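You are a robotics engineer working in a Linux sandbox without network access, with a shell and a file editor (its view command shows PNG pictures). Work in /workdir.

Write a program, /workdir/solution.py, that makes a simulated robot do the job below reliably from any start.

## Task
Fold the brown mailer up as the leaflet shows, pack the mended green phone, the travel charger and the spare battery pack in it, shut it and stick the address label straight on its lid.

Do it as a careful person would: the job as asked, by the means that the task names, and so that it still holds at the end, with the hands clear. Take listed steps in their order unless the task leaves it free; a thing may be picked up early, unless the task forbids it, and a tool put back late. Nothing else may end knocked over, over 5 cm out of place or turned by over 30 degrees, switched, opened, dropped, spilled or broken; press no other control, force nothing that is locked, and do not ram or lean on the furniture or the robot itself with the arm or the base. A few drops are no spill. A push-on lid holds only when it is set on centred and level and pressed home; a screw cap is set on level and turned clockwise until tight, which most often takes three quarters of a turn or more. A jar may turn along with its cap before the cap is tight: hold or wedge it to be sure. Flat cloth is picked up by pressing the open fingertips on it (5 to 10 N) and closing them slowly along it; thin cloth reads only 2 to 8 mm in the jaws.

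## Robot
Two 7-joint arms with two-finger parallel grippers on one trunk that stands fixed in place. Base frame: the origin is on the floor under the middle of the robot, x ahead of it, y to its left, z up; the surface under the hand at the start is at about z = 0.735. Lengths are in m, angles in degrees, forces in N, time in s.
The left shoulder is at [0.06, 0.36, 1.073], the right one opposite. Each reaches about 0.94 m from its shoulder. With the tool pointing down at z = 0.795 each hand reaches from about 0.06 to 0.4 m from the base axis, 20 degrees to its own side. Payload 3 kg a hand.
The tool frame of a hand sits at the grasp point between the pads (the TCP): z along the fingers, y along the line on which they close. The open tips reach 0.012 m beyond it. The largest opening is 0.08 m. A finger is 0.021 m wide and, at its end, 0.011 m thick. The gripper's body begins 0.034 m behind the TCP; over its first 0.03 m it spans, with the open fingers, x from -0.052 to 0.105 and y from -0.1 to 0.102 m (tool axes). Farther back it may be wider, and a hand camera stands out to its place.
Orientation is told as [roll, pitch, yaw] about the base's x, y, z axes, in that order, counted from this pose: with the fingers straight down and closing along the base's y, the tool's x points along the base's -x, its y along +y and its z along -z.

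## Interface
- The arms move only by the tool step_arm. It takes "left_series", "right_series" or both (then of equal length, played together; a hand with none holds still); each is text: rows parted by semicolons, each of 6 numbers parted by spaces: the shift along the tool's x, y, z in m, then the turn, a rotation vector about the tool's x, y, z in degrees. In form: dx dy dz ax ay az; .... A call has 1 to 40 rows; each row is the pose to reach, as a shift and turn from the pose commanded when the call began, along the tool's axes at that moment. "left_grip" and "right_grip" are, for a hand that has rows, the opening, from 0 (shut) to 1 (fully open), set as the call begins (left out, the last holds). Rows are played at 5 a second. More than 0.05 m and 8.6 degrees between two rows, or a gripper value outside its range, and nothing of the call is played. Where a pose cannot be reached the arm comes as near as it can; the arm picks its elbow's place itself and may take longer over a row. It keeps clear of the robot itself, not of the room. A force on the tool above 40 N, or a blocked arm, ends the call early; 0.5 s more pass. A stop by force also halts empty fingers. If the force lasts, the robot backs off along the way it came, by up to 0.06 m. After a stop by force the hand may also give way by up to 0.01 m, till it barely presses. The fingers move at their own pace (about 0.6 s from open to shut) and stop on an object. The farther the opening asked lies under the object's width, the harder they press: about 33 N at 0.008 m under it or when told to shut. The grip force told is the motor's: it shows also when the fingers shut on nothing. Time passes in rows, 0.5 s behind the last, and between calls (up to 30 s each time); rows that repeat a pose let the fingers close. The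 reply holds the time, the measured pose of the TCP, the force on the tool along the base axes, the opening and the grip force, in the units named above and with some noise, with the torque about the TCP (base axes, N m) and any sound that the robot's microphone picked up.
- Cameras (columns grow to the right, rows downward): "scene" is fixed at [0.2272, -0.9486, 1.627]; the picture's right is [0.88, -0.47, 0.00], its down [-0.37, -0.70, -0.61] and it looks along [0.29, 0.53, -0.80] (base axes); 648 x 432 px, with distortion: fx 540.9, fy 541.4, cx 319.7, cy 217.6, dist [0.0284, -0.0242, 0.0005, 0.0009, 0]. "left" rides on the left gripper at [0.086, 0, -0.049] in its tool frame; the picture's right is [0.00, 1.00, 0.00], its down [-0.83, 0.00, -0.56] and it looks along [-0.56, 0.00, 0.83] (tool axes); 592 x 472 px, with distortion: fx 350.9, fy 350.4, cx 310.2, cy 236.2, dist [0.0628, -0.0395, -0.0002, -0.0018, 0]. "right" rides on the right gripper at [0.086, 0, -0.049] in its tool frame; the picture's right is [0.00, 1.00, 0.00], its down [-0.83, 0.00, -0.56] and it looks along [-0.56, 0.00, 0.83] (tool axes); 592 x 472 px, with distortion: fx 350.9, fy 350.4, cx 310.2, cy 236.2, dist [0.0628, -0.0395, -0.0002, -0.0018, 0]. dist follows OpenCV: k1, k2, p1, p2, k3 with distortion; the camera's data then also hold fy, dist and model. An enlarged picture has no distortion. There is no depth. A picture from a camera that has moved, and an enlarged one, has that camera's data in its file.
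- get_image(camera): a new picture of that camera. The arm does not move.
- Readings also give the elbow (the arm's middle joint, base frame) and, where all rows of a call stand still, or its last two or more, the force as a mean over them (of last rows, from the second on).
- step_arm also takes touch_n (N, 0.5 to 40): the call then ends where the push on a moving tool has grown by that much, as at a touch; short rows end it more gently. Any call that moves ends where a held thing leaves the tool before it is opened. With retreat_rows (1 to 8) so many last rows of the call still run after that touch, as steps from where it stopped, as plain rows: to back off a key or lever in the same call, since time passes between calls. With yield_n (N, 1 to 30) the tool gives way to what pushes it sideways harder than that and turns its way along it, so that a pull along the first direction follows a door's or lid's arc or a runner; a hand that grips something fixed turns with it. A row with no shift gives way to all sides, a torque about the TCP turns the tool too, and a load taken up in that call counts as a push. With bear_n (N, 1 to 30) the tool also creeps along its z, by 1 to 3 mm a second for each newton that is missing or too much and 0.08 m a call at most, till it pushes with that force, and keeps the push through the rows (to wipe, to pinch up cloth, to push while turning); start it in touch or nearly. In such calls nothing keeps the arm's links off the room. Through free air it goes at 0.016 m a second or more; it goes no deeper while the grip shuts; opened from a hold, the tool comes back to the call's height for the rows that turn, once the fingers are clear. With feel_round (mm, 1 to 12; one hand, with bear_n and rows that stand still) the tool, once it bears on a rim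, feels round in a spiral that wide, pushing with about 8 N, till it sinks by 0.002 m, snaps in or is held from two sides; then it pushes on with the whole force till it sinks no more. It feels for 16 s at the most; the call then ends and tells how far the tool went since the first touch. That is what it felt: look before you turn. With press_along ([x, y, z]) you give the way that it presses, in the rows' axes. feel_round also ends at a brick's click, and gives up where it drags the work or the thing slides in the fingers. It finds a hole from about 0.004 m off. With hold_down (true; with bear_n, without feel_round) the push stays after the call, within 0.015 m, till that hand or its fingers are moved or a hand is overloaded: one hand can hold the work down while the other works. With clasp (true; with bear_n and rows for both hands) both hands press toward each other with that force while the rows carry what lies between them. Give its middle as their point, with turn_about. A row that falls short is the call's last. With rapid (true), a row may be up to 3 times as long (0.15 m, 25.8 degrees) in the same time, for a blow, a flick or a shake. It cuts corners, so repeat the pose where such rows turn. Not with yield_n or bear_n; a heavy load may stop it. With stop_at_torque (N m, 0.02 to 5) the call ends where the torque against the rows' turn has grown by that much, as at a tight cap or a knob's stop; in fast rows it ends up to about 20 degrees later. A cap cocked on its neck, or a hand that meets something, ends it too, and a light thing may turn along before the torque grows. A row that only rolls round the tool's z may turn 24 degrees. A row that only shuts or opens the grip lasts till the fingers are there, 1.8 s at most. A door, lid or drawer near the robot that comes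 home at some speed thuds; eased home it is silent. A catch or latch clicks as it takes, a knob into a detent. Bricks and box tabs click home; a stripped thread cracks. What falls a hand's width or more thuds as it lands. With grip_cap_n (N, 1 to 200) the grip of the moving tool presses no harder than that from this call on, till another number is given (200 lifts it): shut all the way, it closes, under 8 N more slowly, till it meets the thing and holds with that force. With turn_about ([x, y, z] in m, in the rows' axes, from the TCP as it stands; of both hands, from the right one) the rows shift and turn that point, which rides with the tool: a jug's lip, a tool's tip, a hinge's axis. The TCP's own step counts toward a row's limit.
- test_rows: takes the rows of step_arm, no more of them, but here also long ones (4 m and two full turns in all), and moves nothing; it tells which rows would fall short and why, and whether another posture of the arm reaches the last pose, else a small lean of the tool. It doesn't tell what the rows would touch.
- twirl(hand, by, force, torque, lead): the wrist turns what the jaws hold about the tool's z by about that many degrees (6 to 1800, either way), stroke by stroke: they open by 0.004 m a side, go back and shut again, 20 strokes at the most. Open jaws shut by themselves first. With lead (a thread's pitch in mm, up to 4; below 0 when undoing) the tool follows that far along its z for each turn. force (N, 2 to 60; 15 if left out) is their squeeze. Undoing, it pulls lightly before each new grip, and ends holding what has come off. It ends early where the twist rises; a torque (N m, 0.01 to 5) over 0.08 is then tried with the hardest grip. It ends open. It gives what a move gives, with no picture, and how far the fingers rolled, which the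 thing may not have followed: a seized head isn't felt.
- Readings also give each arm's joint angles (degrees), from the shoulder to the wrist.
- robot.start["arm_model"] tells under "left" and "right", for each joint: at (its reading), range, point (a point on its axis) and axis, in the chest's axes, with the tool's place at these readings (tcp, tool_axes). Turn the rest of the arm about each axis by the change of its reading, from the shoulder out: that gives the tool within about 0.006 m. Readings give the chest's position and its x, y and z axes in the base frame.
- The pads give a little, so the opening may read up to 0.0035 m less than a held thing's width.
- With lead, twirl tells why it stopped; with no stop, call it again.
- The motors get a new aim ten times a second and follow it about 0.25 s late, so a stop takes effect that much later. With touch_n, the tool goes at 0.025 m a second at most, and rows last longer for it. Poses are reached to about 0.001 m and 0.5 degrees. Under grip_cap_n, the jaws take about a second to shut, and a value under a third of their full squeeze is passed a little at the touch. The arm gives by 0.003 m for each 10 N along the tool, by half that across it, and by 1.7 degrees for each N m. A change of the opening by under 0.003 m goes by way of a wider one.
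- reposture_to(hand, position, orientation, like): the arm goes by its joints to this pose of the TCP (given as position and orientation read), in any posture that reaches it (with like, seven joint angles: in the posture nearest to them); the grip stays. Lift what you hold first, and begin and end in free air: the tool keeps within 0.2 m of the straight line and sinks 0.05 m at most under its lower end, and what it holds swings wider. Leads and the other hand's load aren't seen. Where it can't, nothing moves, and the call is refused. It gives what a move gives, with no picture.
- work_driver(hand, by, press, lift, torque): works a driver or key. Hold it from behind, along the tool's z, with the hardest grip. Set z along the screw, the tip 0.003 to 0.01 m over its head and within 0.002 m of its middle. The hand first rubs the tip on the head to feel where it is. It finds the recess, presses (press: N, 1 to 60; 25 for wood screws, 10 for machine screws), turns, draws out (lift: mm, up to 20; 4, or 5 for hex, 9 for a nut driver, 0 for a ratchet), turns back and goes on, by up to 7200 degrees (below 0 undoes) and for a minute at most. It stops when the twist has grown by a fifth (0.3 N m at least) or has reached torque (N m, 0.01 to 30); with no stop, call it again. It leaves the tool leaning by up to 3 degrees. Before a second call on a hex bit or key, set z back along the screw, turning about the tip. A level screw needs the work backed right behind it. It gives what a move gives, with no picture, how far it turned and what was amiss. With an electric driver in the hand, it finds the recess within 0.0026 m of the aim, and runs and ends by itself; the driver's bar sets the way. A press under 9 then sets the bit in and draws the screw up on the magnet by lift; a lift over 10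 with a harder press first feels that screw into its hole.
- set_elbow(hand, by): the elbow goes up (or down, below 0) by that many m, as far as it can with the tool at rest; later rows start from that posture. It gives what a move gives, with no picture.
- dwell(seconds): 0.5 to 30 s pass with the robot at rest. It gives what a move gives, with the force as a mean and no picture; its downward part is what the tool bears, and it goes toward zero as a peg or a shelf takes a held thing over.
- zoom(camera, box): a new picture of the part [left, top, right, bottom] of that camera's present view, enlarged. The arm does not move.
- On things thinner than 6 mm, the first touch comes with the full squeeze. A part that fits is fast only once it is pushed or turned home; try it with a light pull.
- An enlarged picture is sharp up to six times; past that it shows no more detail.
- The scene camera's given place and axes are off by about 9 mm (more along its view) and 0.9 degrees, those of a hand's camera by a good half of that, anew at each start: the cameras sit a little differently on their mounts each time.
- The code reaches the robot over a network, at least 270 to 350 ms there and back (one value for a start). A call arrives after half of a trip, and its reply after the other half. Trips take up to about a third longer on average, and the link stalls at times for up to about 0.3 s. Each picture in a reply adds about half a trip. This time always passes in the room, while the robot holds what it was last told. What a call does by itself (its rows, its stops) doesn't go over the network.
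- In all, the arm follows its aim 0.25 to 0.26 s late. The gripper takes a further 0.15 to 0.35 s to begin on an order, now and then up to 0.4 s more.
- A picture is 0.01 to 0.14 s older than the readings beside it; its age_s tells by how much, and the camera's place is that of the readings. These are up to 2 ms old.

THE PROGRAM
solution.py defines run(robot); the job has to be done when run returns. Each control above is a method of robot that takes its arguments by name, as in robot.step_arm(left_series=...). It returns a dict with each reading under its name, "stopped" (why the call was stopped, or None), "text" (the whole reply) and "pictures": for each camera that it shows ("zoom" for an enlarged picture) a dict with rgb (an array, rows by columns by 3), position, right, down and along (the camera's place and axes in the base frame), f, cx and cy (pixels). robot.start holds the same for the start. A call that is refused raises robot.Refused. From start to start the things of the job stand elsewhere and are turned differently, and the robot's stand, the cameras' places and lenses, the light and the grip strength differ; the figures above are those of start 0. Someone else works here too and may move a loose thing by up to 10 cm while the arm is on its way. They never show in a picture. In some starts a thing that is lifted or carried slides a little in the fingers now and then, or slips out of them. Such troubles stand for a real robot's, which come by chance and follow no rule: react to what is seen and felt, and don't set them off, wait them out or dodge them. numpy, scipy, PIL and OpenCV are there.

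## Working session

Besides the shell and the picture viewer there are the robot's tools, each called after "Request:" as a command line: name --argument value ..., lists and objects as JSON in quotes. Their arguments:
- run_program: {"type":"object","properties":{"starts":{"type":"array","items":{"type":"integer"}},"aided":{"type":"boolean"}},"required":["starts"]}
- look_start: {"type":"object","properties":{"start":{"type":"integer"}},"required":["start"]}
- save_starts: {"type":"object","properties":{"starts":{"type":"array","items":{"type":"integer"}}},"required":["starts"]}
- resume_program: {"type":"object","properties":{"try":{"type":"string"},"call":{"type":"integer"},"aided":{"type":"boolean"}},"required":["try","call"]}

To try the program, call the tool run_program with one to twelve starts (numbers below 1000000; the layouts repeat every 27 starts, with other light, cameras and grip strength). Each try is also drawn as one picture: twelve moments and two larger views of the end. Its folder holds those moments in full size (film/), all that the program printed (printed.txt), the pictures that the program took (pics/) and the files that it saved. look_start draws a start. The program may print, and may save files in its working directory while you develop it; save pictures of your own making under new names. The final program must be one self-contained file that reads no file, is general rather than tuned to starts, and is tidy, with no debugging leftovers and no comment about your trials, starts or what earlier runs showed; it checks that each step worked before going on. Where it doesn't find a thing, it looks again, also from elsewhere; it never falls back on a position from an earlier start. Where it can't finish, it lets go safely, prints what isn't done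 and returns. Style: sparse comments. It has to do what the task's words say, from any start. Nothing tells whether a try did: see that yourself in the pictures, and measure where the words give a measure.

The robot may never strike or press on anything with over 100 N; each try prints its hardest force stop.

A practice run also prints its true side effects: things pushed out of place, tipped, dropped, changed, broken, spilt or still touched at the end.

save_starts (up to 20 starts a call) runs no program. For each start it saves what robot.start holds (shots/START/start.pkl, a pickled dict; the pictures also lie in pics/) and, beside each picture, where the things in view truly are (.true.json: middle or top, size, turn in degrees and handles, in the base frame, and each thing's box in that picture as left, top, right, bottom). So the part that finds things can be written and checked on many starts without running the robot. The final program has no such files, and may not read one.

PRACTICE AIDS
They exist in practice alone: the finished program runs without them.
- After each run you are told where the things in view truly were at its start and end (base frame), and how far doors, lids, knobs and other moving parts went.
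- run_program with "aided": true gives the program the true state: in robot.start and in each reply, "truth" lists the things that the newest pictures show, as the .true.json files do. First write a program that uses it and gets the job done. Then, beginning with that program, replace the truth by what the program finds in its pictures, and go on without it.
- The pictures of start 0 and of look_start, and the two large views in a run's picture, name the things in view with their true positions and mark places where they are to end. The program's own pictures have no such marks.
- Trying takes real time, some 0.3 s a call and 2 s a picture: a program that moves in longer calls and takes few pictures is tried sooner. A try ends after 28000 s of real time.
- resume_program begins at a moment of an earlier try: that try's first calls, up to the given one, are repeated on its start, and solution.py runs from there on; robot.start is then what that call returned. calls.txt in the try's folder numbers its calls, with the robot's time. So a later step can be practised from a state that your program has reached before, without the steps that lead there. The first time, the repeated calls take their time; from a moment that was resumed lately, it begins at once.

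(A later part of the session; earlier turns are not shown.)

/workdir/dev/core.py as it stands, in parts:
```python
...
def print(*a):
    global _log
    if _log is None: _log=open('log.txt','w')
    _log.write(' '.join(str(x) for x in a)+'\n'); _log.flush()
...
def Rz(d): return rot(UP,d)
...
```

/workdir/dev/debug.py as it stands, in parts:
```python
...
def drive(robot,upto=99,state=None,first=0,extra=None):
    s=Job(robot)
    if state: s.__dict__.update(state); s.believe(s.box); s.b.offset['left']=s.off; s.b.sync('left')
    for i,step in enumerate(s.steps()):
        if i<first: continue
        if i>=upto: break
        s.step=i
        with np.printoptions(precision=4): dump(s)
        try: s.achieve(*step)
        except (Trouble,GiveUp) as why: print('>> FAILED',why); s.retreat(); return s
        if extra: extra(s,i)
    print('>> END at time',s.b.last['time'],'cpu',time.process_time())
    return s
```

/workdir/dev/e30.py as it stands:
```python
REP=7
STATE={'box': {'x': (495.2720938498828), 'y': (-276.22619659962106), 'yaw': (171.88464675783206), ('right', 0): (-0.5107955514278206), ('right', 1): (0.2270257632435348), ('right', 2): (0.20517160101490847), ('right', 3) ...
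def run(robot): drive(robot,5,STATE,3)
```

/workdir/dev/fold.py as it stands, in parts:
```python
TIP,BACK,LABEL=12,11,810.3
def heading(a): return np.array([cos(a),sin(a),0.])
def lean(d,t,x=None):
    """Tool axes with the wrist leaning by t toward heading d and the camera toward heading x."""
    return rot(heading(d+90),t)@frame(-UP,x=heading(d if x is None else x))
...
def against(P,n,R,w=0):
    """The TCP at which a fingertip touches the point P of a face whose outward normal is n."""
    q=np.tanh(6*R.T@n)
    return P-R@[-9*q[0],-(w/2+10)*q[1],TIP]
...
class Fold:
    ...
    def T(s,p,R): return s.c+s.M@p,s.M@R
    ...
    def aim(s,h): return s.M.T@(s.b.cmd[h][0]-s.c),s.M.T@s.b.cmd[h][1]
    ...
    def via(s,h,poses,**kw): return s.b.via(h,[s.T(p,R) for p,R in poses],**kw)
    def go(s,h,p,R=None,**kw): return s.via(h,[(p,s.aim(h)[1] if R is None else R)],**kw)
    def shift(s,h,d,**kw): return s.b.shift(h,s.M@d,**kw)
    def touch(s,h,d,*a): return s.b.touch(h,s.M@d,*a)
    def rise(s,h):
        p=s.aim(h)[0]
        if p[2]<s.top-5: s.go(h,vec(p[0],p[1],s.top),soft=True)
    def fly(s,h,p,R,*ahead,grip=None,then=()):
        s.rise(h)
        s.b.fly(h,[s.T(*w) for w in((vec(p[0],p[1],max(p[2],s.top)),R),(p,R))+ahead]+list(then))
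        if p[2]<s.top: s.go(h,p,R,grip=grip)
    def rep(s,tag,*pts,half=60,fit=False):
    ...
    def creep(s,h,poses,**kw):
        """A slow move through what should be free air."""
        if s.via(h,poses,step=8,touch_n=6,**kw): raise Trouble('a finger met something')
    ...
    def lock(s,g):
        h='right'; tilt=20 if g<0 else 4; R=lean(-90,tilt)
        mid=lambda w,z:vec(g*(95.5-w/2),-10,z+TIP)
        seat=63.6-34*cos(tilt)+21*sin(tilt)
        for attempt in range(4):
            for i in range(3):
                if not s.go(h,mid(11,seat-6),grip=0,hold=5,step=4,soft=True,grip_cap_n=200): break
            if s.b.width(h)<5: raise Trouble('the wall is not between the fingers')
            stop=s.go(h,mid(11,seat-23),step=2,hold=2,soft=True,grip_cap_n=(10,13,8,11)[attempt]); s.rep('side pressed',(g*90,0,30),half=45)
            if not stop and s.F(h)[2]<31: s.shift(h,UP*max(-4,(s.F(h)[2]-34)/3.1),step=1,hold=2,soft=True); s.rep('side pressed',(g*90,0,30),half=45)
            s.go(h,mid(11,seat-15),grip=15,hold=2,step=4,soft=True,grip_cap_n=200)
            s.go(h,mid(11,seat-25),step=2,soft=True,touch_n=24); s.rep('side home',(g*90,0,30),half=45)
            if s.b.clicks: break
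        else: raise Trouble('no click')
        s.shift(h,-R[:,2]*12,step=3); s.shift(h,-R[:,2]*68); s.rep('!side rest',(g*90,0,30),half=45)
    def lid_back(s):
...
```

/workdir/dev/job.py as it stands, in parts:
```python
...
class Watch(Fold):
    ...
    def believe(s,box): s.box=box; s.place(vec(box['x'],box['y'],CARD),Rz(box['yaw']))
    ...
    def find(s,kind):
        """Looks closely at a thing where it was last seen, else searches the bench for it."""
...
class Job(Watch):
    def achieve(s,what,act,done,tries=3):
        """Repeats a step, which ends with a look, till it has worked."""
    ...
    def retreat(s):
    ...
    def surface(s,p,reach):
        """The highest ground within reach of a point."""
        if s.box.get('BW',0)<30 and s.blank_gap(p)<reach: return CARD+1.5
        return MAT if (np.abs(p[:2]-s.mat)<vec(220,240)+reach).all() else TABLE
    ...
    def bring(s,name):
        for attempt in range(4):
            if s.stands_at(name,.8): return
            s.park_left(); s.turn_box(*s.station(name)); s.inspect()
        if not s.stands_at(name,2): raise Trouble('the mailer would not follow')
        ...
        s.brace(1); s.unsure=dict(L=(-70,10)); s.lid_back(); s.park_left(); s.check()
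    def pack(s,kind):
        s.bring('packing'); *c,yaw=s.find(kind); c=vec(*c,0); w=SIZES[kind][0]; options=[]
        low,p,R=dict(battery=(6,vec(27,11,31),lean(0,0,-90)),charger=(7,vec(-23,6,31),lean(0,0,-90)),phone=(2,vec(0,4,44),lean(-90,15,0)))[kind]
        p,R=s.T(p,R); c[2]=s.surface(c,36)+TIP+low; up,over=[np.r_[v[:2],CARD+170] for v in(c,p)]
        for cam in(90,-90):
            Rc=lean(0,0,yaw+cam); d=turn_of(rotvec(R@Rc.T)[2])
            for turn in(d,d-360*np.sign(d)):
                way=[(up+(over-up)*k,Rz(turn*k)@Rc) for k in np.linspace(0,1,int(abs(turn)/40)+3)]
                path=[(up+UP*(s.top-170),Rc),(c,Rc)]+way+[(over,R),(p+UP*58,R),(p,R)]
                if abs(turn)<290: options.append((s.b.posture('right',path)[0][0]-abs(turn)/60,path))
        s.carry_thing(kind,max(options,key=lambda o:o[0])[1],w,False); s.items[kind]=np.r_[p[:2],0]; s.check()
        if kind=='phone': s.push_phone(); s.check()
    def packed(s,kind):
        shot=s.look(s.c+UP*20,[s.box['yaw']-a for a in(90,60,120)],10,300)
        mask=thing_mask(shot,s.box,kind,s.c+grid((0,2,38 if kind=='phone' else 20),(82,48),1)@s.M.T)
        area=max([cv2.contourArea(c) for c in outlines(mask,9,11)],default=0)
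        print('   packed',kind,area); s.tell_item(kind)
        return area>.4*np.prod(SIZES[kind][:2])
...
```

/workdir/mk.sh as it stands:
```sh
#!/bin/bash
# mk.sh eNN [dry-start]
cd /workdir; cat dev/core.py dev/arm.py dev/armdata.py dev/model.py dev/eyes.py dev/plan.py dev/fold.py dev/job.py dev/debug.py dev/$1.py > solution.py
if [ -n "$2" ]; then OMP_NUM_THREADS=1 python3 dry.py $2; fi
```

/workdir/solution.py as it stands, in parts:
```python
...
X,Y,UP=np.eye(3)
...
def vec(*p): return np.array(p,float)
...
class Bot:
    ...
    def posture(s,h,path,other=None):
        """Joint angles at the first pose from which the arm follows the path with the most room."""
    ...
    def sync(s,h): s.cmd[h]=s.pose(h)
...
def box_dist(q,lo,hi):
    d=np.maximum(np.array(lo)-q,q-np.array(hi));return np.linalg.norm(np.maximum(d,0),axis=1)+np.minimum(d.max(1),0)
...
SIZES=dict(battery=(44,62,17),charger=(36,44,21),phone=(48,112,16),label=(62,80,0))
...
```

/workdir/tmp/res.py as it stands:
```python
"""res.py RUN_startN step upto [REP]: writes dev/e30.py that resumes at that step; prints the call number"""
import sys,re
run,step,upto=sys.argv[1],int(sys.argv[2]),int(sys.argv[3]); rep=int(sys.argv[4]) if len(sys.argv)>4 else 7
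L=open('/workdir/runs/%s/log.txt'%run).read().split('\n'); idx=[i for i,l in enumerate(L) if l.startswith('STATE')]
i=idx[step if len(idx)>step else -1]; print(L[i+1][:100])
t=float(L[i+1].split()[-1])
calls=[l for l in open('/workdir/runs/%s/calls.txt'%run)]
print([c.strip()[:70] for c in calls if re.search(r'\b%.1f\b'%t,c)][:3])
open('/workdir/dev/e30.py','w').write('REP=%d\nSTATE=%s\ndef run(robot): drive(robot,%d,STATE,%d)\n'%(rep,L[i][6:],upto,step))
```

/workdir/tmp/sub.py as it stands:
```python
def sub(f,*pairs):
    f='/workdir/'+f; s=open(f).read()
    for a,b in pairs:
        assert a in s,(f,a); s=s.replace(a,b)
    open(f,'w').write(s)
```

```bash
cd /workdir; ls runs/103_start38/pics | tail -12; for s in 33 39 41; do grep -B4 -A2 "force on the tool passed" runs/103_start$s/log.txt | cut -c1-170; echo; done; grep -B4 -A3 "force on the tool passed" runs/103_start44/log.txt | cut -c1-170
```

```text
572_zoom.json
572_zoom.png
575_right.json
575_right.png
578_right.json
578_right.png
588_right.json
588_right.png
589_zoom.json
589_zoom.png
592_right.json
592_right.png
#347 t=802 r [-87.7 -12.6  36.7] err [ 2.3 -2.6 10.9] 2.3 F [-0.4  3.4 26.3] w 15.4 g 88 
#348 t=804 r [-88.8 -14.4  38.5] err [ 1.2 -0.3  1.4] 0.3 F [-0.4 -1.2  3.1] w 15.4 g 90 
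#349 t=805 r [-80.3 -33.4  99.5] err [ 9.7  3.9 -1.5] 0.6 F [19.   4.7 -8.8] w 17.9 g 90 
>> !side rest LBE=89 LFE=89 LIW=94 LOW=89 LWT=85 RIW=12 ROW=-12 RWT=7 ([0.554, -0.365, 0.771], 80.0, 7)
#351 t=806 r [-80.8 -31.8 115.8] err [   9.2    5.6 -174.2] 0.6 F [-0.3  2.2  2.9] w 15.3 g 94 stopped in row 2 (left hand): the force on the tool passed its limit at 40 
#352 t=808 l [165.6  -2.2  16.4] err [-0.7 -1.6 -2.5] 0.1 F [ 5.2 10.  23.3] w 60.9 g 92 
#353 t=811 r [-90.8 -37.9 290.9] err [-0.8 -0.5  0.9] 0.3 F [-0.3 -0.3 -0.3] w 15.3 g 224 

#528 t=1236 r [92.2 -9.1 28. ] err [ 2.2  0.9 11. ] 0.8 F [ 8.5 -2.7 28.3] w 9.4 g 64 heard: click
#529 t=1238 r [89.5 -8.9 29.6] err [-0.5  1.1  1.5] 0.4 F [ 4.4 -0.5  8.1] w 15.5 g 60 
#530 t=1239 r [89.9 -9.1 28.1] err [-0.1  0.9 10. ] 0.8 F [ 1.9 -4.1 24.4] w 15.5 g 61 
#531 t=1241 r [89.2 -9.7 30.1] err [-0.8  1.1 -0. ] 0.4 F [4.  1.  1.6] w 16.2 g 60 
#532 t=1243 r [ 87.5 -15.4  73.9] err [ -2.5   0.2 -24.1] 0.9 F [-0.8 -5.2  1.2] w 15.4 g 52 stopped in row 2 (left hand): the force on the tool passed its limit at 40 N 
#533 t=1245 l [-90.4 -40.7  77. ] err [ 2.   0.2 -1.1] 0.9 F [-4.2 -1.8 21.1] w 0.0 g 52 
#534 t=1246 r [ 92.3 -12.8  96.3] err [ 2.3  2.8 -1.7] 0.3 F [ 0.2  0.5 -0.9] w 15.3 g 58 

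#487 t=1165 r [ 92.9 -10.2  29. ] err [ 2.9 -0.2 12.5] 0.5 F [ 2.7 -8.6 25.9] w 9.2 g 62 heard: click
#488 t=1167 r [ 92.  -10.2  30.1] err [ 2.  -0.2  2. ] 0.4 F [1.8 0.2 4.1] w 15.2 g 62 
#489 t=1169 r [ 92.5 -10.4  28.1] err [ 2.5 -0.4 10. ] 0.5 F [ 0.4 -7.3 21.4] w 15.2 g 62 
#490 t=1171 r [ 90.5 -11.5  31.5] err [ 0.5 -0.7  1.4] 0.2 F [-0.2  0.4  0.4] w 15.3 g 61 
#491 t=1172 r [ 89.  -11.9  47.9] err [ -1.    3.7 -50.1] 0.4 F [0.2 0.6 2.1] w 15.6 g 56 stopped in row 2 (left hand): the force on the tool passed its limit at 40 N (th
#492 t=1174 l [-90.8 -39.6  76.4] err [ 2.1  0.7 -0.6] 0.9 F [-4.9 -3.7 23. ] w 0.6 g 55 
#493 t=1175 r [ 90.8 -16.9  94.7] err [ 0.8 -1.3 -3.3] 0.3 F [ 0.6 -0.1 -0.8] w 15.4 g 55 

#347 t=804 r [-107.1   -9.8  104.9] err [-0.6  0.2 -0.3] 0.3 F [-0.  -0.9  0.7] w 59.7 g 112 
#348 t=806 r [-90.5 -10.4  77.9] err [ 0.1 -0.4  2.9] 0.7 F [1.5 3.  9.3] w 60.0 g 91 
#349 t=809 r [-70.1 -10.2  67.4] err [-0.6 -0.2  2.4] 0.5 F [0.7 1.1 6. ] w 52.3 g 70 
#350 t=810 r [-70.1 -10.8  63.8] err [ 3.4 -0.8  6.8] 1.3 F [ 9.8  5.9 19.8] w 45.1 g 71 
#351 t=812 r [-69.9 -12.3  63.9] err [ 3.6 -2.3 18.9] 2.2 F [1.5 1.1 7.8] w 44.7 g 71 stopped in row 4 (right hand): the force on the tool passed its limit at 49 N (the r
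#352 t=814 r [-71.9 -13.4  60.6] err [ 6.6 -3.4 17.6] 0.9 F [-0.1  1.6 -0.2] w 52.3 g 74 stopped in row 5 (right hand): the force on the tool passed its limit at 48 N (th
#353 t=817 r [-81.9 -13.9  59.5] err [ 8.1 -3.9 14.7] 0.5 F [15.9  1.4 32. ] w 8.7 g 84 
#354 t=820 r [-86.  -12.5  37.5] err [ 4.  -2.5  9.7] 1.6 F [ 4.1  2.2 22.1] w 9.3 g 90 heard: click
#355 t=822 r [-86.4 -12.9  36.6] err [ 3.6 -2.9 12.6] 2.0 F [ 4.9  1.  28.6] w 9.3 g 89 
```

```bash
cd /workdir; cat > tmp/p.py <<'E'
from sub import sub
sub('dev/job.py',("""    def pack(s,kind):
        s.bring('packing'); *c,yaw=s.find(kind); c=vec(*c,0); w=SIZES[kind][0]; options=[]
""","""    def drag_clear(s,kind):
        \"\"\"Draws a thing that has fallen beside the box away from it, with the fingertips on its top.\"\"\"
        h='right'; b=s.b; x,y,_=s.M.T@(np.r_[s.items[kind][:2],0]-s.c)
        if not 5<box_dist(vec(x,y,0)[None],(-93,-53,-99),(93,53+80*(y>53),99))[0]<115: return False
        end=-225 if x<-93 else 225; away=90-90*np.sign(x) if abs(x)>93 else 90*np.sign(y); options=[]
        for cam in(away+180,away):
            R=lean(away,20,cam); p=against(vec(x,y,SIZES[kind][2]),UP,R)+heading(away)*6; path=[(p+UP*30,R),(p,R),(p+X*(end-x),R)]
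            options.append((b.posture(h,[s.T(*w) for w in path])[0][0],path))
        path=max(options,key=lambda o:o[0])[1]; p,R=path[1]; s.fly(h,p+UP*80,R,*path,grip=6); s.creep(h,[(p+UP*10,R)],hold=1)
        if b.touch(h,-UP*18):
            s.via(h,[(s.aim(h)[0]+X*(end-x),R)],step=5,soft=True,loose=True,bear_n=8,press_along=(-UP@R).tolist()); s.items[kind][:2]=s.T(vec(end,y,0),R)[0][:2]
        b.sync(h); b.shift(h,UP*60,soft=True); return True
    def pack(s,kind):
        s.bring('packing'); s.find(kind)
        for attempt in range(2):
            if s.drag_clear(kind): s.find(kind)
        *c,yaw=s.items[kind]; c=vec(*c,0); w=SIZES[kind][0]; options=[]
"""))
sub('dev/fold.py',("s.shift(h,-R[:,2]*12,step=3); s.shift(h,-R[:,2]*68); s.rep(","s.shift(h,-R[:,2]*12,step=3); s.shift(h,UP*0,grip=24,hold=2,loose=True); s.shift(h,-R[:,2]*68,loose=True); s.rep("))
E
PYTHONPATH=tmp python3 tmp/p.py; python3 tmp/res.py 103_start38 9 10; sed -i "s/^def run(robot)/STATE['items']['charger']=vec(495,-376,55)\ndef run(robot)/" dev/e30.py; ./mk.sh e30; tail -3 solution.py | cut -c1-200
```

```text
>> STEP packing the charger at time 1072.2
['471 1072.2 s reposture_to']
STATE={'box': {'x': (506.8969658562667), 'y': (-342.19411025493395), 'yaw': (-85.18042813202689), ('right', 0): (0.18627290705612784), ('right', 1): (0.3029598741721636), ('right', 2): (-0.11308258299
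STATE['items']['charger']=vec(495,-376,55)
def run(robot): drive(robot,10,STATE,9)
```

Request:
resume_program --try "103_start38" --call 492 --aided true

```text
start 38: the program ran to its end; ended at 1195 s after 38 calls; force stops 1, the hardest at 40 N; side effects: pk charger is still touched; picture: runs/104_start38/film.png
truly, at the start (base frame, m): brown mailer middle [0.661, -0.39, 0.738], turned 86.0 degrees; mended green phone middle [0.539, -0.695, 0.743], turned 30.0 degrees; brown mailer inside top [0.657, -0.389, 0.74], turned 86.0 degrees; travel charger middle [0.416, -0.724, 0.745], turned -125.0 degrees; spare battery pack middle [0.649, -0.767, 0.743], turned 9.0 degrees; address label middle [0.516, 0.013, 0.81], turned -87.0 degrees; label feeder middle [0.559, 0.015, 0.772], turned -87.0 degrees; brown mailer left lid wing middle [0.491, -0.482, 0.738], turned to 0.0 degrees (shut 90.0, open 0.0); brown mailer right lid wing middle [0.506, -0.274, 0.738], turned to 0.0 degrees (shut 90.0, open 0.0); thumb nut middle [0.515, 0.155, 0.744], turned 90.0 degrees; thumb nut middle [0.44, 0.155, 0.744], turned 90.0 degrees; brown mailer tuck flap middle [0.422, -0.373, 0.738], turned to -0.0 degrees (shut 90.0, open 0.0); brown mailer right back ear middle [0.588, -0.272, 0.738], turned to 0.0 degrees (shut 90.0, open 0.0); brown mailer right inner wall middle [0.674, -0.199, 0.738], turned to -0.0 degrees (shut 90.0, open 0.0); brown mailer lid middle [0.499, -0.378, 0.738], turned to -0.0 degrees (shut 90.0, open 0.0); brown mailer right wall top middle [0.672, -0.232, 0.738], turned to -0.0 degrees (shut 90.0, open 0.0)
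truly, at the end (base frame, m): brown mailer middle [0.533, -0.315, 0.739], turned 151.0 degrees; mended green phone middle [0.526, -0.802, 0.743], turned 30.0 degrees; brown mailer inside top [0.532, -0.318, 0.74], turned 151.0 degrees; travel charger middle [0.452, -0.307, 1.18], turned -120.0 degrees; spare battery pack middle [0.521, -0.369, 0.748], turned -85.0 degrees; address label middle [0.516, 0.013, 0.81], turned -87.0 degrees; thumb nut middle [0.44, 0.225, 0.744], turned 90.0 degrees; thumb nut middle [0.515, 0.225, 0.744], turned 90.0 degrees; thumb nut middle [0.44, 0.155, 0.744], turned 90.0 degrees; screen press base middle [0.477, 0.35, 0.774], turned -90.0 degrees; thumb nut middle [0.515, 0.155, 0.744], turned 90.0 degrees; yellow rubber pad middle [0.655, 0.26, 0.747], turned -90.0 degrees; pressure plate middle [0.655, 0.17, 0.749], turned -90.0 degrees; label feeder middle [0.559, 0.015, 0.772], turned -87.0 degrees; new screen middle [0.655, 0.35, 0.745], turned -90.0 degrees; cross bar middle [0.475, 0.513, 0.741], turned -90.0 degrees
truly, parts that move: brown mailer left lid wing turns from 90 (shut) to 0 (open) degrees: 0 at the start, 0 to 0.2 on the way, 0.1 at the end; brown mailer right lid wing turns from 90 (shut) to 0 (open) degrees: 0 at the start, 0 to 0.1 on the way, 0.1 at the end; brown mailer tuck flap turns from 90 (shut) to 0 (open) degrees: -0 at the start, -0 to 0.2 on the way, 0.1 at the end; brown mailer right back ear turns from 90 (shut) to 0 (open) degrees: 0 at the start, 0 to 0.2 on the way, 0.1 at the end; brown mailer right inner wall turns from 90 (shut) to 0 (open) degrees: -0 at the start, -3.2 to -0 on the way, -0.3 at the end; brown mailer lid turns from 90 (shut) to 0 (open) degrees: -0 at the start, -0 to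 1.8 on the way, 0.1 at the end; brown mailer right wall top turns from 90 (shut) to 0 (open) degrees: -0 at the start, -3 to -0 on the way, -0.2 at the end; brown mailer back wall turns from 90 (shut) to 0 (open) degrees: -0 at the start, -0.1 to 2.2 on the way, 0 at the end
```

```bash
cd /workdir; cat runs/104_start38/printed.txt | cut -c1-300 | head; grep -v STATE runs/104_start38/log.txt | cut -c1-180 | head -50
```

```text
>> STEP packing the charger at time 1111.6
#3 t=1115 r [ -9.5  -9.3 178.5] err [0.7 0.1 0.3] 0.1 F [ 0.2 -0.  -0.8] w 34.4 g 347 
   q [-79.2  39.4  91.8 140.5 -65.6  72.4 -32.1] [-79.5  37.8  91.8 140.7 -64.6  70.9 -32.8]
#6 t=1118 r [ -9.8 -10.1 240.4] err [ 0.5 -0.6  0.4] 0.1 F [-0.3  0.1  0. ] w 34.4 g 356 
#7 t=1121 r [342.1  32.8 349.3] err [0.3 0.1 0.5] 0.4 F [-1.  -0.1 -0.9] w 34.4 g 679 
   q [-85.9  38.   74.7  90.3 -38.9  94.2  -7.8] [-84.6  35.5  71.6  90.4 -36.4  93.   -9.7]
#10 t=1125 r [ 73.   55.2 348.9] err [ 0.3 -0.2  0.1] 0.2 F [ 0.6 -0.8 -0.1] w 34.4 g 479 
   q [-85.2  35.5  94.8 110.2 -31.7  89.5  19.9] [-85.5  33.4  94.  110.3 -30.   88.7  18.6]
#13 t=1130 r [431.  -84.4 348.4] err [-1.1  0.9 -0.4] 0.3 F [-0.2  0.3 -1. ] w 34.4 g 707 
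   q [-107.7   36.6   81.7   98.   -41.7   91.8  -19.2] [-107.1   33.8   79.4   98.5  -39.2   90.1  -20.3]
#16 t=1136 r [312.8 165.5 348.4] err [-0.  -0.1 -0.4] 0.2 F [-0.4 -0.7  0.1] w 34.4 g 600 
   q [-47.8  50.   52.4  52.9 -39.5 104.7  -8.9] [-49.6  51.9  57.5  52.8 -43.6 105.9  -7.8]
#19 t=1140 r [478.1  79.8 348.7] err [ 1.8 -1.7 -0.1] 0.3 F [ 0.3 -0.4 -0.1] w 34.4 g 615 
   q [-50.2  57.4  44.6  33.2 -43.4 109.4 -29. ] [-51.   58.2  47.6  32.7 -45.9 110.  -28.6]
#22 t=1146 r [-126.4   71.6  348.7] err [ 0.1 -0.6 -0.1] 0.4 F [-0.6 -0.4 -0.6] w 34.4 g 292 
   q [-60.2  35.7  90.4 107.  -27.9  87.3  38.9] [-60.4  32.1  88.9 107.4 -25.1  86.   36.5]
#25 t=1151 r [271.3  39.5 348.8] err [-0.7  1.   0. ] 0.2 F [-0.3  0.8 -0.9] w 34.4 g 662 
   q [-89.4  36.5  82.2  98.4 -37.1  92.6  -0.5] [-89.2  36.9  82.5  98.2 -37.3  92.9  -0.2]
>> TROUBLE the charger is not to be seen
#28 t=1155 r [ -3.  -21.3 303.3] err [-0.8  0.3  0.4] 0.3 F [ 0.8 -0.7 -0.6] w 34.4 g 389 
   q [-104.2   39.4  114.2  135.5  -34.1   75.1   31. ] [-103.2   40.5  113.7  135.3  -35.    75.8   31.5]
   support 0.16 218
   support 0.15 214
   support 0.29 254
   support 0.26 246
>> =  ([0.533, -0.315, 0.739], 151.0, 0)
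>> SEE WRONG BAD #30 [ 506.9 -342.2] -85.2 err [-24.5 -26.4] 123.7 BW=85/0 FW=85/0 L=-37/0 RBE=82/0 ROW=90/0
#32 t=1165 r [ 36.1 -39.2 398.1] err [-1.  -0.1  0.1] 0.3 F [-0.1 -0.3 -0.6] w 34.4 g 451 
   q [-116.    40.5  129.   129.3  -33.4   88.   -18.3] [-113.3   42.7  127.7  129.2  -35.3   89.4  -16.2]
   support 0.13 519
   support 0.17 478
   support 0.20 514
   support 0.29 540
   support 0.23 282
   support 0.18 284
   support 0.26 282
   support 0.32 253
>> =  ([0.533, -0.315, 0.739], 151.0, 0)
>> SEE WRONG BAD #34 [ 506.9 -342.2] -85.2 err [-24.1 -26.4] 123.8 
#36 t=1181 r [-43.7 -57.  455.5] err [-0.3  0.5  0.5] 0.2 F [-0.2 -0.6 -0.6] w 34.4 g 390 
   q [-114.1   41.2  136.   125.3  -20.3   91.1   61.2] [-111.9   42.6  134.7  125.1  -21.5   91.7   62.5]
   support 0.16 569
   support 0.16 621
   support 0.14 551
   support 0.20 563
   support 0.16 287
   support 0.13 287
   support 0.25 291
   support 0.33 263
>> =  ([0.533, -0.315, 0.739], 151.0, 0)
```

View /workdir/runs/104_start38/film.png

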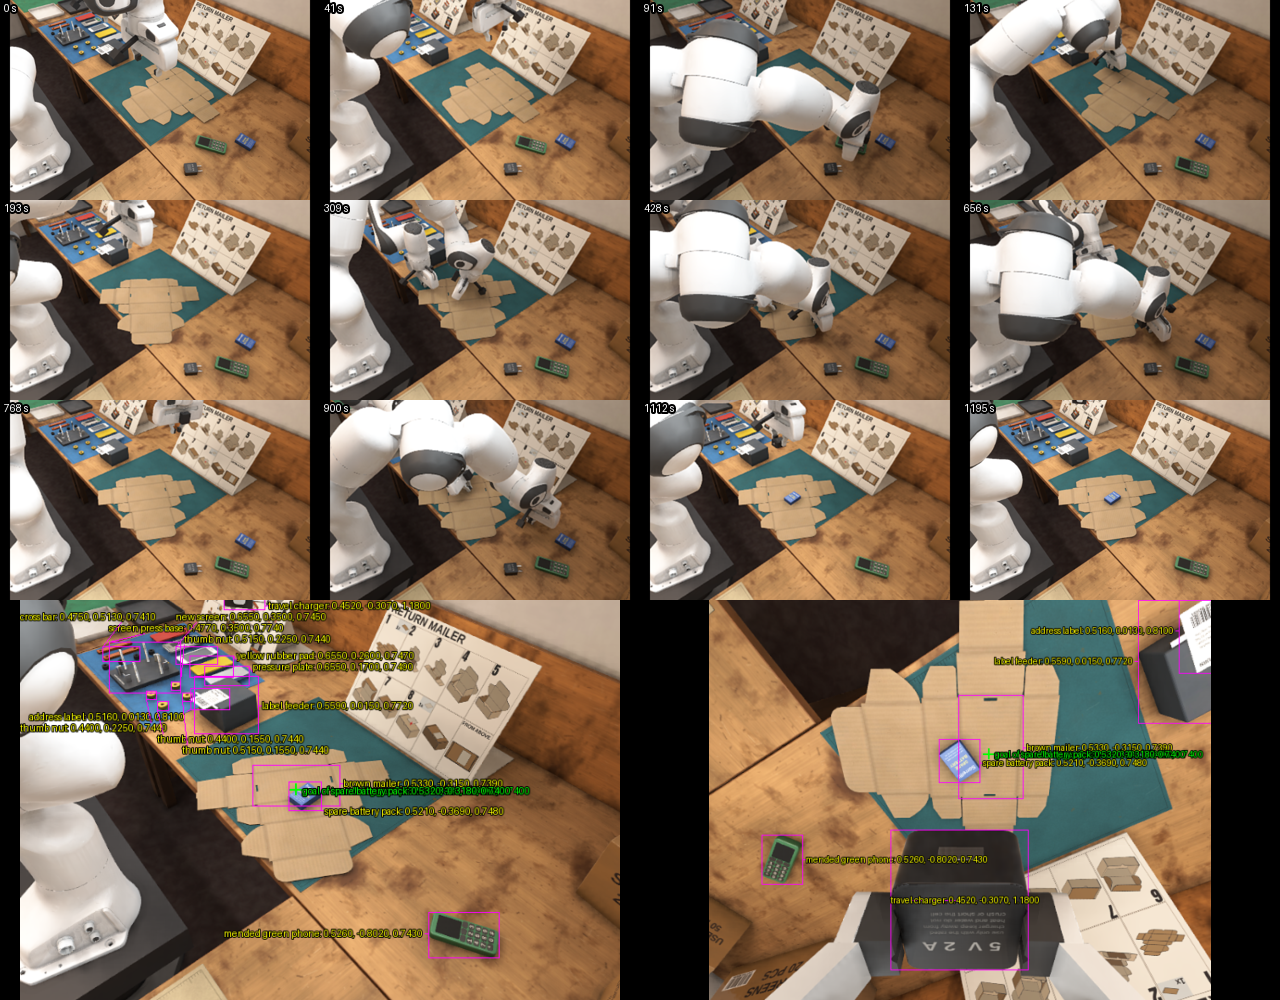

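```bash
cd /workdir; python3 tmp/res.py 103_start31 9 11; cat > tmp/harn.py <<'E'
def drop_at(s,kind,x,y,turn,z=85):
    h='right'; b=s.b; *c,yaw=s.find(kind); c=vec(*c,0); c[2]=s.surface(c,36)+TIP+5; w=SIZES[kind][0]
    R=max((lean(0,0,yaw+k) for k in(90,-90)),key=lambda R:b.posture(h,[(c+UP*200,R),(c,R)])[0][0])
    goal=s.c+s.M@vec(x,y,z); path=[(c+UP*230,R),(c,R),(c+UP*150,R),(goal+UP*80,Rz(turn)@R),(goal,Rz(turn)@R)]
    s.rise(h); b.fly(h,path); b.go(h,c+UP*40,grip=w+20,hold=1); b.go(h,c,step=8); b.shift(h,0,grip=0,hold=5,grip_cap_n=200)
    b.via(h,path[2:],step=22,ang=6,hold=2,soft=True); b.shift(h,0,grip=w+14,hold=4,soft=True); b.shift(h,UP*100); s.items[kind][:2]=goal[:2]
def run(robot):
    s=Job(robot); s.__dict__.update(STATE); s.believe(s.box); s.b.offset['left']=s.off; s.b.sync('left'); s.step=9
    steps=[(w,) for w in ()]
    for kind,x,y,turn in CASES:
        drop_at(s,kind,x,y,turn)
        try: s.achieve('packing the '+kind,lambda:s.pack(kind),lambda:s.packed(kind))
        except (Trouble,GiveUp) as why: print('>> FAILED',why); s.retreat(); return
E
head -2 dev/e30.py > tmp/st.py; (cat tmp/st.py; echo "CASES=[('charger',124,-20,0),('phone',150,-30,0)]"; cat tmp/harn.py) > dev/e32.py; ./mk.sh e32; grep -n -A4 "STEP packing the charger" runs/103_start31/log.txt | cut -c1-150; grep -n -B1 -A4 "$(grep 'STEP packing the charger' runs/103_start31/log.txt | awk '{print $NF}') s" runs/103_start31/calls.txt
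```

```text
>> STEP packing the charger at time 1141.9
['495 1141.9 s reposture_to']
588:>> STEP packing the charger at time 1141.9
589-#499 t=1147 r [436.2  97.1 177.8] err [ 0.4 -0.1 -0.4] 0.2 F [ 0.1  0.6 -0.3] w 50.6 g 659 
590-   q [-64.9  54.2  52.4  79.2 -63.   80.1 -54.1] [-62.5  51.7  47.7  79.5 -59.1  77.7 -55.4]
591-   item charger [ 619.1 -800.5   -7.5] ([0.62, -0.791, 0.745], -9.0, 0)
592-#502 t=1154 r [436.4  96.8 239.9] err [ 0.7 -0.4 -0.1] 0.2 F [ 1.   0.4 -0.6] w 50.6 g 655 
494-494 1139.2 s zoom
495:495 1141.9 s reposture_to
496-496 1143.2 s dwell
497-497 1143.5 s get_image
498-498 1146.6 s reposture_to
499-499 1147.9 s dwell
```

Request:
resume_program --try "103_start31" --call 497 --aided true

```text
start 31: the program ran to its end; ended at 1318 s after 66 calls; force stops 2, the hardest at 45 N; side effects: none; picture: runs/105_start31/film.png
truly, at the start (base frame, m): brown mailer middle [0.565, -0.37, 0.738], turned 103.0 degrees; mended green phone middle [0.402, -0.824, 0.743], turned -69.0 degrees; brown mailer inside top [0.562, -0.371, 0.74], turned 103.0 degrees; travel charger middle [0.458, -0.729, 0.745], turned -8.0 degrees; spare battery pack middle [0.55, -0.777, 0.743], turned 136.0 degrees; address label middle [0.473, -0.085, 0.81], turned -90.0 degrees; label feeder middle [0.516, -0.085, 0.772], turned -90.0 degrees; brown mailer left lid wing middle [0.43, -0.508, 0.738], turned to 0.0 degrees (shut 90.0, open 0.0); thumb nut middle [0.465, 0.055, 0.744], turned 90.0 degrees; brown mailer tuck flap middle [0.332, -0.424, 0.738], turned to -0.0 degrees (shut 90.0, open 0.0); brown mailer left back ear middle [0.512, -0.498, 0.738], turned to 0.0 degrees (shut 90.0, open 0.0); brown mailer lid middle [0.407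, -0.407, 0.738], turned to -0.0 degrees (shut 90.0, open 0.0); brown mailer right inner wall middle [0.523, -0.184, 0.738], turned to -0.0 degrees (shut 90.0, open 0.0); thumb nut middle [0.39, 0.055, 0.744], turned 90.0 degrees; brown mailer right wall top middle [0.53, -0.217, 0.738], turned to -0.0 degrees (shut 90.0, open 0.0); pressure plate middle [0.605, 0.07, 0.749], turned -90.0 degrees
truly, at the end (base frame, m): brown mailer middle [0.514, -0.363, 0.738], turned -88.0 degrees; mended green phone middle [0.402, -0.824, 0.743], turned -69.0 degrees; brown mailer inside top [0.518, -0.363, 0.74], turned -88.0 degrees; travel charger middle [0.523, -0.316, 0.75], turned -85.0 degrees; spare battery pack middle [0.525, -0.367, 0.748], turned 95.0 degrees; address label middle [0.474, -0.08, 0.81], turned -90.0 degrees; screen press base middle [0.427, 0.25, 0.774], turned -90.0 degrees; thumb nut middle [0.465, 0.125, 0.744], turned 90.0 degrees; thumb nut middle [0.39, 0.125, 0.744], turned 90.0 degrees; new screen middle [0.605, 0.25, 0.745], turned -90.0 degrees; brown mailer tuck flap middle [0.631, -0.359, 0.913], turned to 20.8 degrees (shut 90.0, open 0.0); yellow rubber pad middle [0.605, 0.16, 0.747], turned -90.0 degrees; thumb nut middle [0.465, 0.055, 0.744], turned 90.0 degrees; thumb nut middle [0.39, 0.055, 0.744], turned 90.0 degrees; pressure plate middle [0.605, 0.07, 0.749], turned -90.0 degrees; brown mailer left lid wing middle [0.605, -0.255, 0.84], turned to -1.2 degrees (shut 90.0, open 0.0)
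truly, parts that move: brown mailer left lid wing turns from 90 (shut) to 0 (open) degrees: 0 at the start, -1.6 to 0.4 on the way, -1.2 at the end; brown mailer tuck flap turns from 90 (shut) to 0 (open) degrees: -0 at the start, -0 to 53.7 on the way, 20.8 at the end; brown mailer left back ear turns from 90 (shut) to 0 (open) degrees: 0 at the start, -30.6 to 140.4 on the way, 72.3 at the end; brown mailer lid turns from 90 (shut) to 0 (open) degrees: -0 at the start, -7.2 to 12.3 on the way, -1.3 at the end; brown mailer right inner wall turns from 90 (shut) to 0 (open) degrees: -0 at the start, -1.4 to 1.2 on the way, 0 at the end; brown mailer right wall top turns from 90 (shut) to 0 (open) degrees: -0 at the start, -0.9 to 1.5 on the way, -0.1 at the end; brown mailer back wall turns from 90 (shut) to 0 (open) degrees: -0 at the start, -0.1 to 149.4 on the way, 67.4 at the end; brown mailer left outer wall turns from 90 (shut) to 0 (open) degrees: -0 at the start, -0 to 3.2 on the way, 0.2 at the end
```

```bash
cd /workdir; grep -v "STATE\|   q \|support" runs/105_start31/log.txt | cut -c1-170 | head -90
```

```text
#3 t=1143 r [436.4  97.3 178.4] err [0.7 0.1 0.2] 0.1 F [ 0.3 -0.5  0.5] w 50.9 g 659 
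   item charger [ 619.2 -800.    -9. ] ([0.619, -0.79, 0.745], -8.0, 0)
#6 t=1146 r [436.2  97.2 240. ] err [ 0.5 -0.   0. ] 0.2 F [-0.3  1.  -0.4] w 50.9 g 651 
#7 t=1149 r [467.8  68.4 243.2] err [ 0.5 -0.4 -0.3] 0.1 F [-0.3  0.6 -0.1] w 50.9 g 703 
#8 t=1151 r [467.3  67.8  52.9] err [ 0.  -1.  -0.6] 0.1 F [-0.8 -0.   0.2] w 55.9 g 715 
#9 t=1153 r [467.4  68.5  13.2] err [ 0.1 -0.3 -0.3] 0.1 F [-0.2 -0.1  0.5] w 55.9 g 714 
#10 t=1155 r [467.7  68.2  13.3] err [ 0.3 -0.6 -0.2] 0.1 F [0.1 0.1 0.1] w 35.0 g 714 
#11 t=1162 r [124.1 -19.9  85.2] err [0.1 0.1 0.2] 0.1 F [ 0.3 -0.3 -1. ] w 35.0 g 524 
#12 t=1164 r [124.1 -19.9  85.2] err [0.1 0.1 0.2] 0.1 F [ 0.   0.1 -0. ] w 50.2 g 524 
#13 t=1166 r [123.4 -20.  185.1] err [-0.6 -0.   0.1] 0.1 F [ 0.3 -0.3 -0.4] w 50.2 g 498 
>> STEP packing the charger at time 1165.6
#14 t=1167 r [123.5 -19.5 239.6] err [-0.5  0.5 -0.4] 0.1 F [ 0.1  0.8 -0.1] w 50.2 g 505 
#15 t=1169 r [ 83.2  -6.7 178.5] err [ 0.2 -0.4  0.3] 0.1 F [-0.8  0.1 -0.1] w 50.2 g 427 
   item charger [ 502.  -467.7  -10. ] ([0.502, -0.458, 0.75], -10.0, 0)
#18 t=1173 r [ 83.9  -5.4 239.6] err [ 0.9  0.9 -0.4] 0.4 F [ 0.2 -0.3  0.7] w 50.2 g 426 
#19 t=1176 r [127.8 -19.1 239.6] err [-0.2 -0.1 -0.4] 0.3 F [ 0.3 -0.3 -0.3] w 50.2 g 570 
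#20 t=1177 r [128.4 -19.3 114.5] err [ 0.4 -0.2 -0.8] 0.1 F [ 0.1 -0.  -0.4] w 5.1 g 567 
#21 t=1181 r [128.5 -18.7  45.4] err [0.5 0.4 0.1] 0.2 F [0.9 0.6 0.6] w 5.1 g 574 
#22 t=1184 r [128.6 -18.7  37.3] err [ 0.6  0.4 10. ] 0.2 F [0.7 0.6 0.9] w 5.1 g 575 touch
#23 t=1189 r [228.1 -18.1  37. ] err [ 1.1  0.9 -0.3] 0.3 F [-1.4 -0.2  7.4] w 5.1 g 657 
#24 t=1190 r [228.2 -18.6  93.5] err [ 0.2 -0.4 -3.5] 0.1 F [ 0.9 -0.5 -0.1] w 5.1 g 652 
#25 t=1192 r [228.2 -17.6 235.7] err [ 0.1  0.5 -4.3] 0.2 F [ 0.7  0.  -0.5] w 5.1 g 653 
#26 t=1194 r [188.1   2.  178.6] err [ 0.7 -0.3  0.4] 0.4 F [-0.2 -0.2 -0.1] w 5.1 g 524 
   item charger [ 511.  -566.4   -9.5] ([0.511, -0.557, 0.75], -10.0, 0)
#29 t=1201 r [187.6   2.5 238.8] err [ 0.2  0.2 -1.2] 0.2 F [ 0.  -0.7 -0.6] w 5.1 g 519 
#30 t=1203 r [225.2 -18.5 239.9] err [ 0.   0.2 -0.1] 0.3 F [0.5 0.7 0.3] w 5.1 g 602 
#31 t=1206 r [224.8 -19.6  58. ] err [-0.4 -0.9  0.5] 0.2 F [ 0.9 -0.4  0.2] w 56.1 g 622 
   hover 1.00 1.00
#34 t=1210 r [225.9 -18.3  16.8] err [ 0.8  0.4 -0.7] 0.0 F [-0.6 -0.2 -0.7] w 56.1 g 635 
#35 t=1212 r [225.9 -18.4  17.1] err [ 0.7  0.3 -0.4] 0.0 F [ 0.2 -0.   0.2] w 35.3 g 635 
#36 t=1214 r [225.1 -19.   28.8] err [-0.1 -0.3 -0.7] 0.2 F [-0.1 -0.3 -0.6] w 35.3 g 631 
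#37 t=1220 r [-21.8   8.9  88.8] err [ 1.2  2.9 -0.2] 0.3 F [ 0.3  0.3 -0.7] w 35.3 g 405 
#38 t=1222 r [-23.5   5.2  89.5] err [-0.5 -0.8  0.7] 0.1 F [ 0.2  0.1 -0.8] w 35.3 g 403 
#39 t=1224 r [-23.3   4.7  46.3] err [-0.3 -1.3  0.3] 0.1 F [ 0.7  0.6 -1.3] w 35.3 g 419 
#40 t=1226 r [-23.3   4.4  31.4] err [-0.3 -1.6  0.4] 0.1 F [ 0.2 -0.  -0.4] w 35.3 g 425 
#41 t=1228 r [-23.3   4.4  31.4] err [-0.3 -1.6  0.4] 0.0 F [-0.1  0.1  0.2] w 43.1 g 424 
#42 t=1229 r [-23.1   5.5 120.8] err [-0.1 -0.5 -0.2] 0.2 F [-0.9 -0.1  0. ] w 43.1 g 391 
#43 t=1231 r [-23.3   5.3 239.6] err [-0.3 -0.7 -0.4] 0.2 F [-1.  -0.3 -1. ] w 43.1 g 371 
#44 t=1233 r [ -2.8 -21.2 302.5] err [-0.5  0.5 -0.4] 0.4 F [-0.7  0.2 -1. ] w 43.1 g 389 
>> = BW=67 FW=84 LBE=72 LFE=85 RBE=73 RLW=-11 TF=21 ([0.514, -0.363, 0.738], -88.0, 0)
>> SEE WRONG BAD #46 [ 510.  -340.4] -85.0 err [-4.8 24.9] 3.0 BW=84/67 FW=84/84 L=-42/-1
#48 t=1242 r [ 37.1 -38.7 398.5] err [0.1 0.4 0.5] 0.3 F [ 0.6 -0.9 -0.2] w 43.1 g 451 
>> = RLW=-11 TF=21 ([0.514, -0.363, 0.738], -88.0, 0)
>> SEE WRONG BAD #50 [ 510.  -340.4] -85.0 err [-5.1 24.9] 3.0 L=-42/-1
#52 t=1259 r [-43.3 -57.5 455.3] err [ 0.4 -0.1  0.3] 0.1 F [ 0.6 -0.2  0.4] w 43.1 g 390 
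>> = TF=21 ([0.514, -0.363, 0.738], -88.0, 0)
>> SEE WRONG BAD #54 [ 510.  -340.4] -85.0 err [-5.1 24.9] 3.0 
>> TROUBLE the mailer is not to be seen
#56 t=1276 r [ -2.4 -21.7 302.8] err [-0.1 -0.1 -0.1] 0.1 F [-1.3 -0.7  0. ] w 43.1 g 390 
>> = BW=67 FW=84 LBE=72 LFE=85 RBE=73 RLW=-11 TF=21 ([0.514, -0.363, 0.738], -88.0, 0)
>> SEE WRONG BAD #58 [ 510.  -340.4] -85.0 err [-4.8 24.9] 3.0 BW=84/67 FW=84/84 L=-42/-1
#60 t=1285 r [ 37.8 -39.4 398.2] err [ 0.7 -0.2  0.2] 0.2 F [0.5 0.2 0.6] w 43.1 g 451 
>> = RLW=-11 TF=21 ([0.514, -0.363, 0.738], -88.0, 0)
>> SEE WRONG BAD #62 [ 510.  -340.4] -85.0 err [-5.1 24.9] 3.0 L=-42/-1
#64 t=1303 r [-43.4 -57.  455.4] err [0.3 0.4 0.4] 0.2 F [-0.2 -0.4 -0.1] w 43.1 g 390 
>> = TF=21 ([0.514, -0.363, 0.738], -88.0, 0)
>> SEE WRONG BAD #66 [ 510.  -340.4] -85.0 err [-5.1 24.9] 3.0 
>> FAILED the mailer is not to be seen
```

```bash
cd /workdir; cat dry.py | head -80; python3 --version; python3 -c "import black" ; python3 -c "import yapf"; python3 -c "import autopep8"; python3 -c "import pyflakes"; nproc
```

```text
"""kinematic dry run of solution.py: python3 dry.py START"""
import sys,pickle,json,os,numpy as np
os.chdir('/workdir/tmp')
G={};exec(open('/workdir/solution.py').read(),G)
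K=int(os.environ.get('K',0));S=int(sys.argv[1]);st=pickle.load(open('/workdir/shots/%d/start.pkl'%S,'rb'))
t=json.load(open('/workdir/shots/%d/pics/000_scene.true.json'%S));st['truth']=t if isinstance(t,list) else t['things']
class Mock:
    class Refused(Exception): pass
    def __init__(s):
        s.start=st;s.F=[0,0,0];s._n=1;s.t=0;s.ch={h:G['Chain'](st['arm_model'][h],np.array(st['chest position'])) for h in G['HANDS']}
        s.q={h:np.array(st[h+'_joint angles']) for h in s.ch};s.w={h:.08 for h in s.ch}
        s.p={h:(np.array(st[h+'_position'])*1000,G['rpy2R'](st[h+'_orientation'])) for h in s.ch};s.ming=999
    def reply(s,text='',stopped=None):
        s._n+=1;r={'time':s.t,'text':text,'stopped':stopped}
        for h in s.ch: r.update({h+'_position':s.p[h][0]/1000,h+'_orientation':G['R2rpy'](s.p[h][1]),h+'_force':s.F,h+'_torque':[0,0,0],h+'_gripper_width':max(s.w[h],.002),h+'_gripper_force':0,h+'_joint angles':s.q[h]})
        return r
    def step_arm(s,**k):
        rows={h:[np.array(r.split(),float) for r in k[h+'_series'].split(';')] for h in s.ch if h+'_series' in k};p0=dict(s.p);txt='';stop=None
        n=len(list(rows.values())[0]);assert n<=40
        if k.get('touch_n',9)<3: n=max(1,n*2//3);stop='touch';txt='as much as was asked'
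        for h in rows:
            if h+'_grip' in k: s.w[h]=k[h+'_grip']*.08;assert 0<=s.w[h]<=.08
        bad=0;g=999
        for i in range(n):
            for h,v in rows.items():
                new=(p0[h][0]+p0[h][1]@v[i][:3]*1000,p0[h][1]@G['Rot'].from_rotvec(v[i][3:],degrees=True).as_matrix())
                d=G['rotvec'](s.p[h][1].T@new[1])
                assert G['norm'](new[0]-s.p[h][0])<=50.01 and G['norm'](d)<=(8.6 if G['norm'](d[:2])>.01 else 24),'row too long'
                s.p[h]=new;s.q[h],e=s.ch[h].ik(*new,s.q[h],n=12);bad=max(bad,e)
            for h in rows: s.check(h,*s.p[h],s.q[h])
            a,b=[s.ch[h].balls(s.q[h]) for h in s.ch];D=np.linalg.norm(a[:,None,:3]-b[None,:,:3],axis=2)-a[:,None,3]-b[None,:,3]
            if D.min()<g: g=D.min();ij=np.unravel_index(D.argmin(),D.shape);pair=(int(ij[0]),int(ij[1]))
        s.ming=min(s.ming,g)
        if (bad>2 or g<25) and getattr(JOB[0],'step',0)>=K: print('!! step',JOB[0].step,'call',s._n+1,list(rows),'ik %.0f gap %.0f'%(bad,g),*[s.q[h].round().astype(int) for h in rows],*(pair if g<25 else ()))
        s.t+=n*.2+1;return s.reply(txt,stop)
    def reposture_to(s,hand,position,orientation,like=None):
        for q in np.linspace(s.q[hand],like,14): s.check(hand,*s.ch[hand].fk(q)[:2],q)
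        s.q[hand]=np.array(like);s.p[hand]=(np.array(position)*1000,G['rpy2R'](orientation));s.t+=3;return s.reply()
    worst={};cl={};low=[];rooms={}
    def check(s,h,p,R,q=None):
        j=JOB[0]
        if q is not None and j.mat is not None:
            B=s.ch[h].balls(q);P,r=B[:,:3],B[:,3];hi=P[:,2]-735
            s.low+=[(j.step,*b) for b in np.vstack([B,np.r_[p,14]]) if b[2]-b[3]<762]
            d=np.maximum(np.maximum((j.mat[0]+228-P[:,0])*.906+hi*.423,hi-270),np.abs(P[:,1]-j.mat[1])-200)-r;k=(j.step,h[0],'leaf');s.rooms[k]=min(s.rooms.get(k,99),d.min())
            if j.label:
                d=G['box_dist'](P-j.label[0],(-17,-59,-75),(103,59,0))-r;k=(j.step,h[0],'feed');s.rooms[k]=min(s.rooms.get(k,99),d.min())
        if not os.environ.get('N'): return
        if not JOB or getattr(JOB[0],'step',0)<K or JOB[0].c is None or getattr(JOB[0],'carrying',0): return
        j=JOB[0];key=repr(sorted(j.A.items()))
        if key not in s.cl:
            def ok(k): return k is None or (j.A.get(k,0) is not None and ok(G['PANELS'][k][0]))
            s.cl[key]={k:v for k,v in G['panel_cloud']({k:v or 0 for k,v in j.A.items()},6).items() if ok(k)}
        p,R=j.M.T@(p-j.c),j.M.T@R
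        if p[2]>330: return
        for k,v in s.cl[key].items():
            f,b,c=G['hand_dist'](p,R,s.w[h]*1000,v)
            if np.abs(v[:,2]).max()<1: f=9
            arm=99
            if q is not None and np.abs(v[:,2]).max()>100:
                B=s.ch[h].balls(q)[len(G['HAND_BALLS']):];arm=(np.linalg.norm((v@j.M.T+j.c)[:,None]-B[None,:,:3],axis=2)-B[:,3]).min()
            if np.abs(v[:,2]).max()<1: c+=3
            for nm,x,lim in(('finger',f,0),('body',b,5),('cam',c,7),('arm',arm,15)):
                kk=(s._n+1,h,k,nm)
                if x<lim and x<s.worst.get(kk,(99,))[0]: s.worst[kk]=(x,p)
    def dwell(s,seconds): s.t+=seconds;return s.reply()
    def get_image(s,camera,box=None):
        r=s.reply();r['pictures']={camera:st['pictures'][camera]};T=[dict(x) for x in st['truth']]
        names={x['name'] for x in T}
        for k in('front wall','back wall','lid','tuck flap'):
            if 'brown mailer '+k not in names and len(sys.argv)>2: T.append({'name':'brown mailer '+k,'now':0})
        for x in T:
            if 'now' in x and len(sys.argv)>2: x['now']=float(sys.argv[2])
        r['truth']=T;return r
    zoom=get_image
MATS={0:(638,-360),1:(586,-310),2:(586,-310),3:(638,-310),4:(538,-410),5:(538,-360),6:(688,-310),7:(538,-310),8:(586,-360),9:(638,-310),10:(486,-310),11:(586,-310),12:(538,-360),13:(688,-310),14:(638,-310),15:(586,-360),16:(586,-360),17:(586,-360),18:(586,-360),19:(638,-360)}
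J=G['Job'];T=pickle.load(open('/workdir/tmp/all.pkl','rb'))[S];vec=G['vec'];V=os.environ.get('V')
G['print']=lambda *a:(str(a[0]).startswith(('>> T','>> A','   detour')) or V and str(a[0]).startswith(('>>','   plan','>> LEFT'))) and print(m._n,*a)
J.F=lambda s,h:np.array([20.,20.,20.])*np.sign(s.at(h)+1e-3);J.rep=lambda s,*a,**k:{};J.tell=J.tell_item=lambda *a:None;J.snap=lambda *a:None;G['dump']=lambda s:None
G['Bot'].clicks=property(lambda s:1,lambda s,v:None);J.glance=lambda s:s.look(s.c+40*G['UP'],[s.box['yaw']+a for a in(0,30,-30,60)],32,340);J.labelled=lambda s:(s.look(s.c+60*G['UP'],[s.box['yaw']-a for a in(90,60,120)],5,260),1);G['Bot'].log=lambda *a:None
Python 3.13.15
2Traceback (most recent call last):
  File "<string>", line 1, in <module>
    import black
ModuleNotFoundError: No module named 'black'
Traceback (most recent call last):
  File "<string>", line 1, in <module>
    import yapf
ModuleNotFoundError: No module named 'yapf'
Traceback (most recent call last):
  File "<string>", line 1, in <module>
    import autopep8
ModuleNotFoundError: No module named 'autopep8'
Traceback (most recent call last):
  File "<string>", line 1, in <module>
    import pyflakes
ModuleNotFoundError: No module named 'pyflakes'
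```

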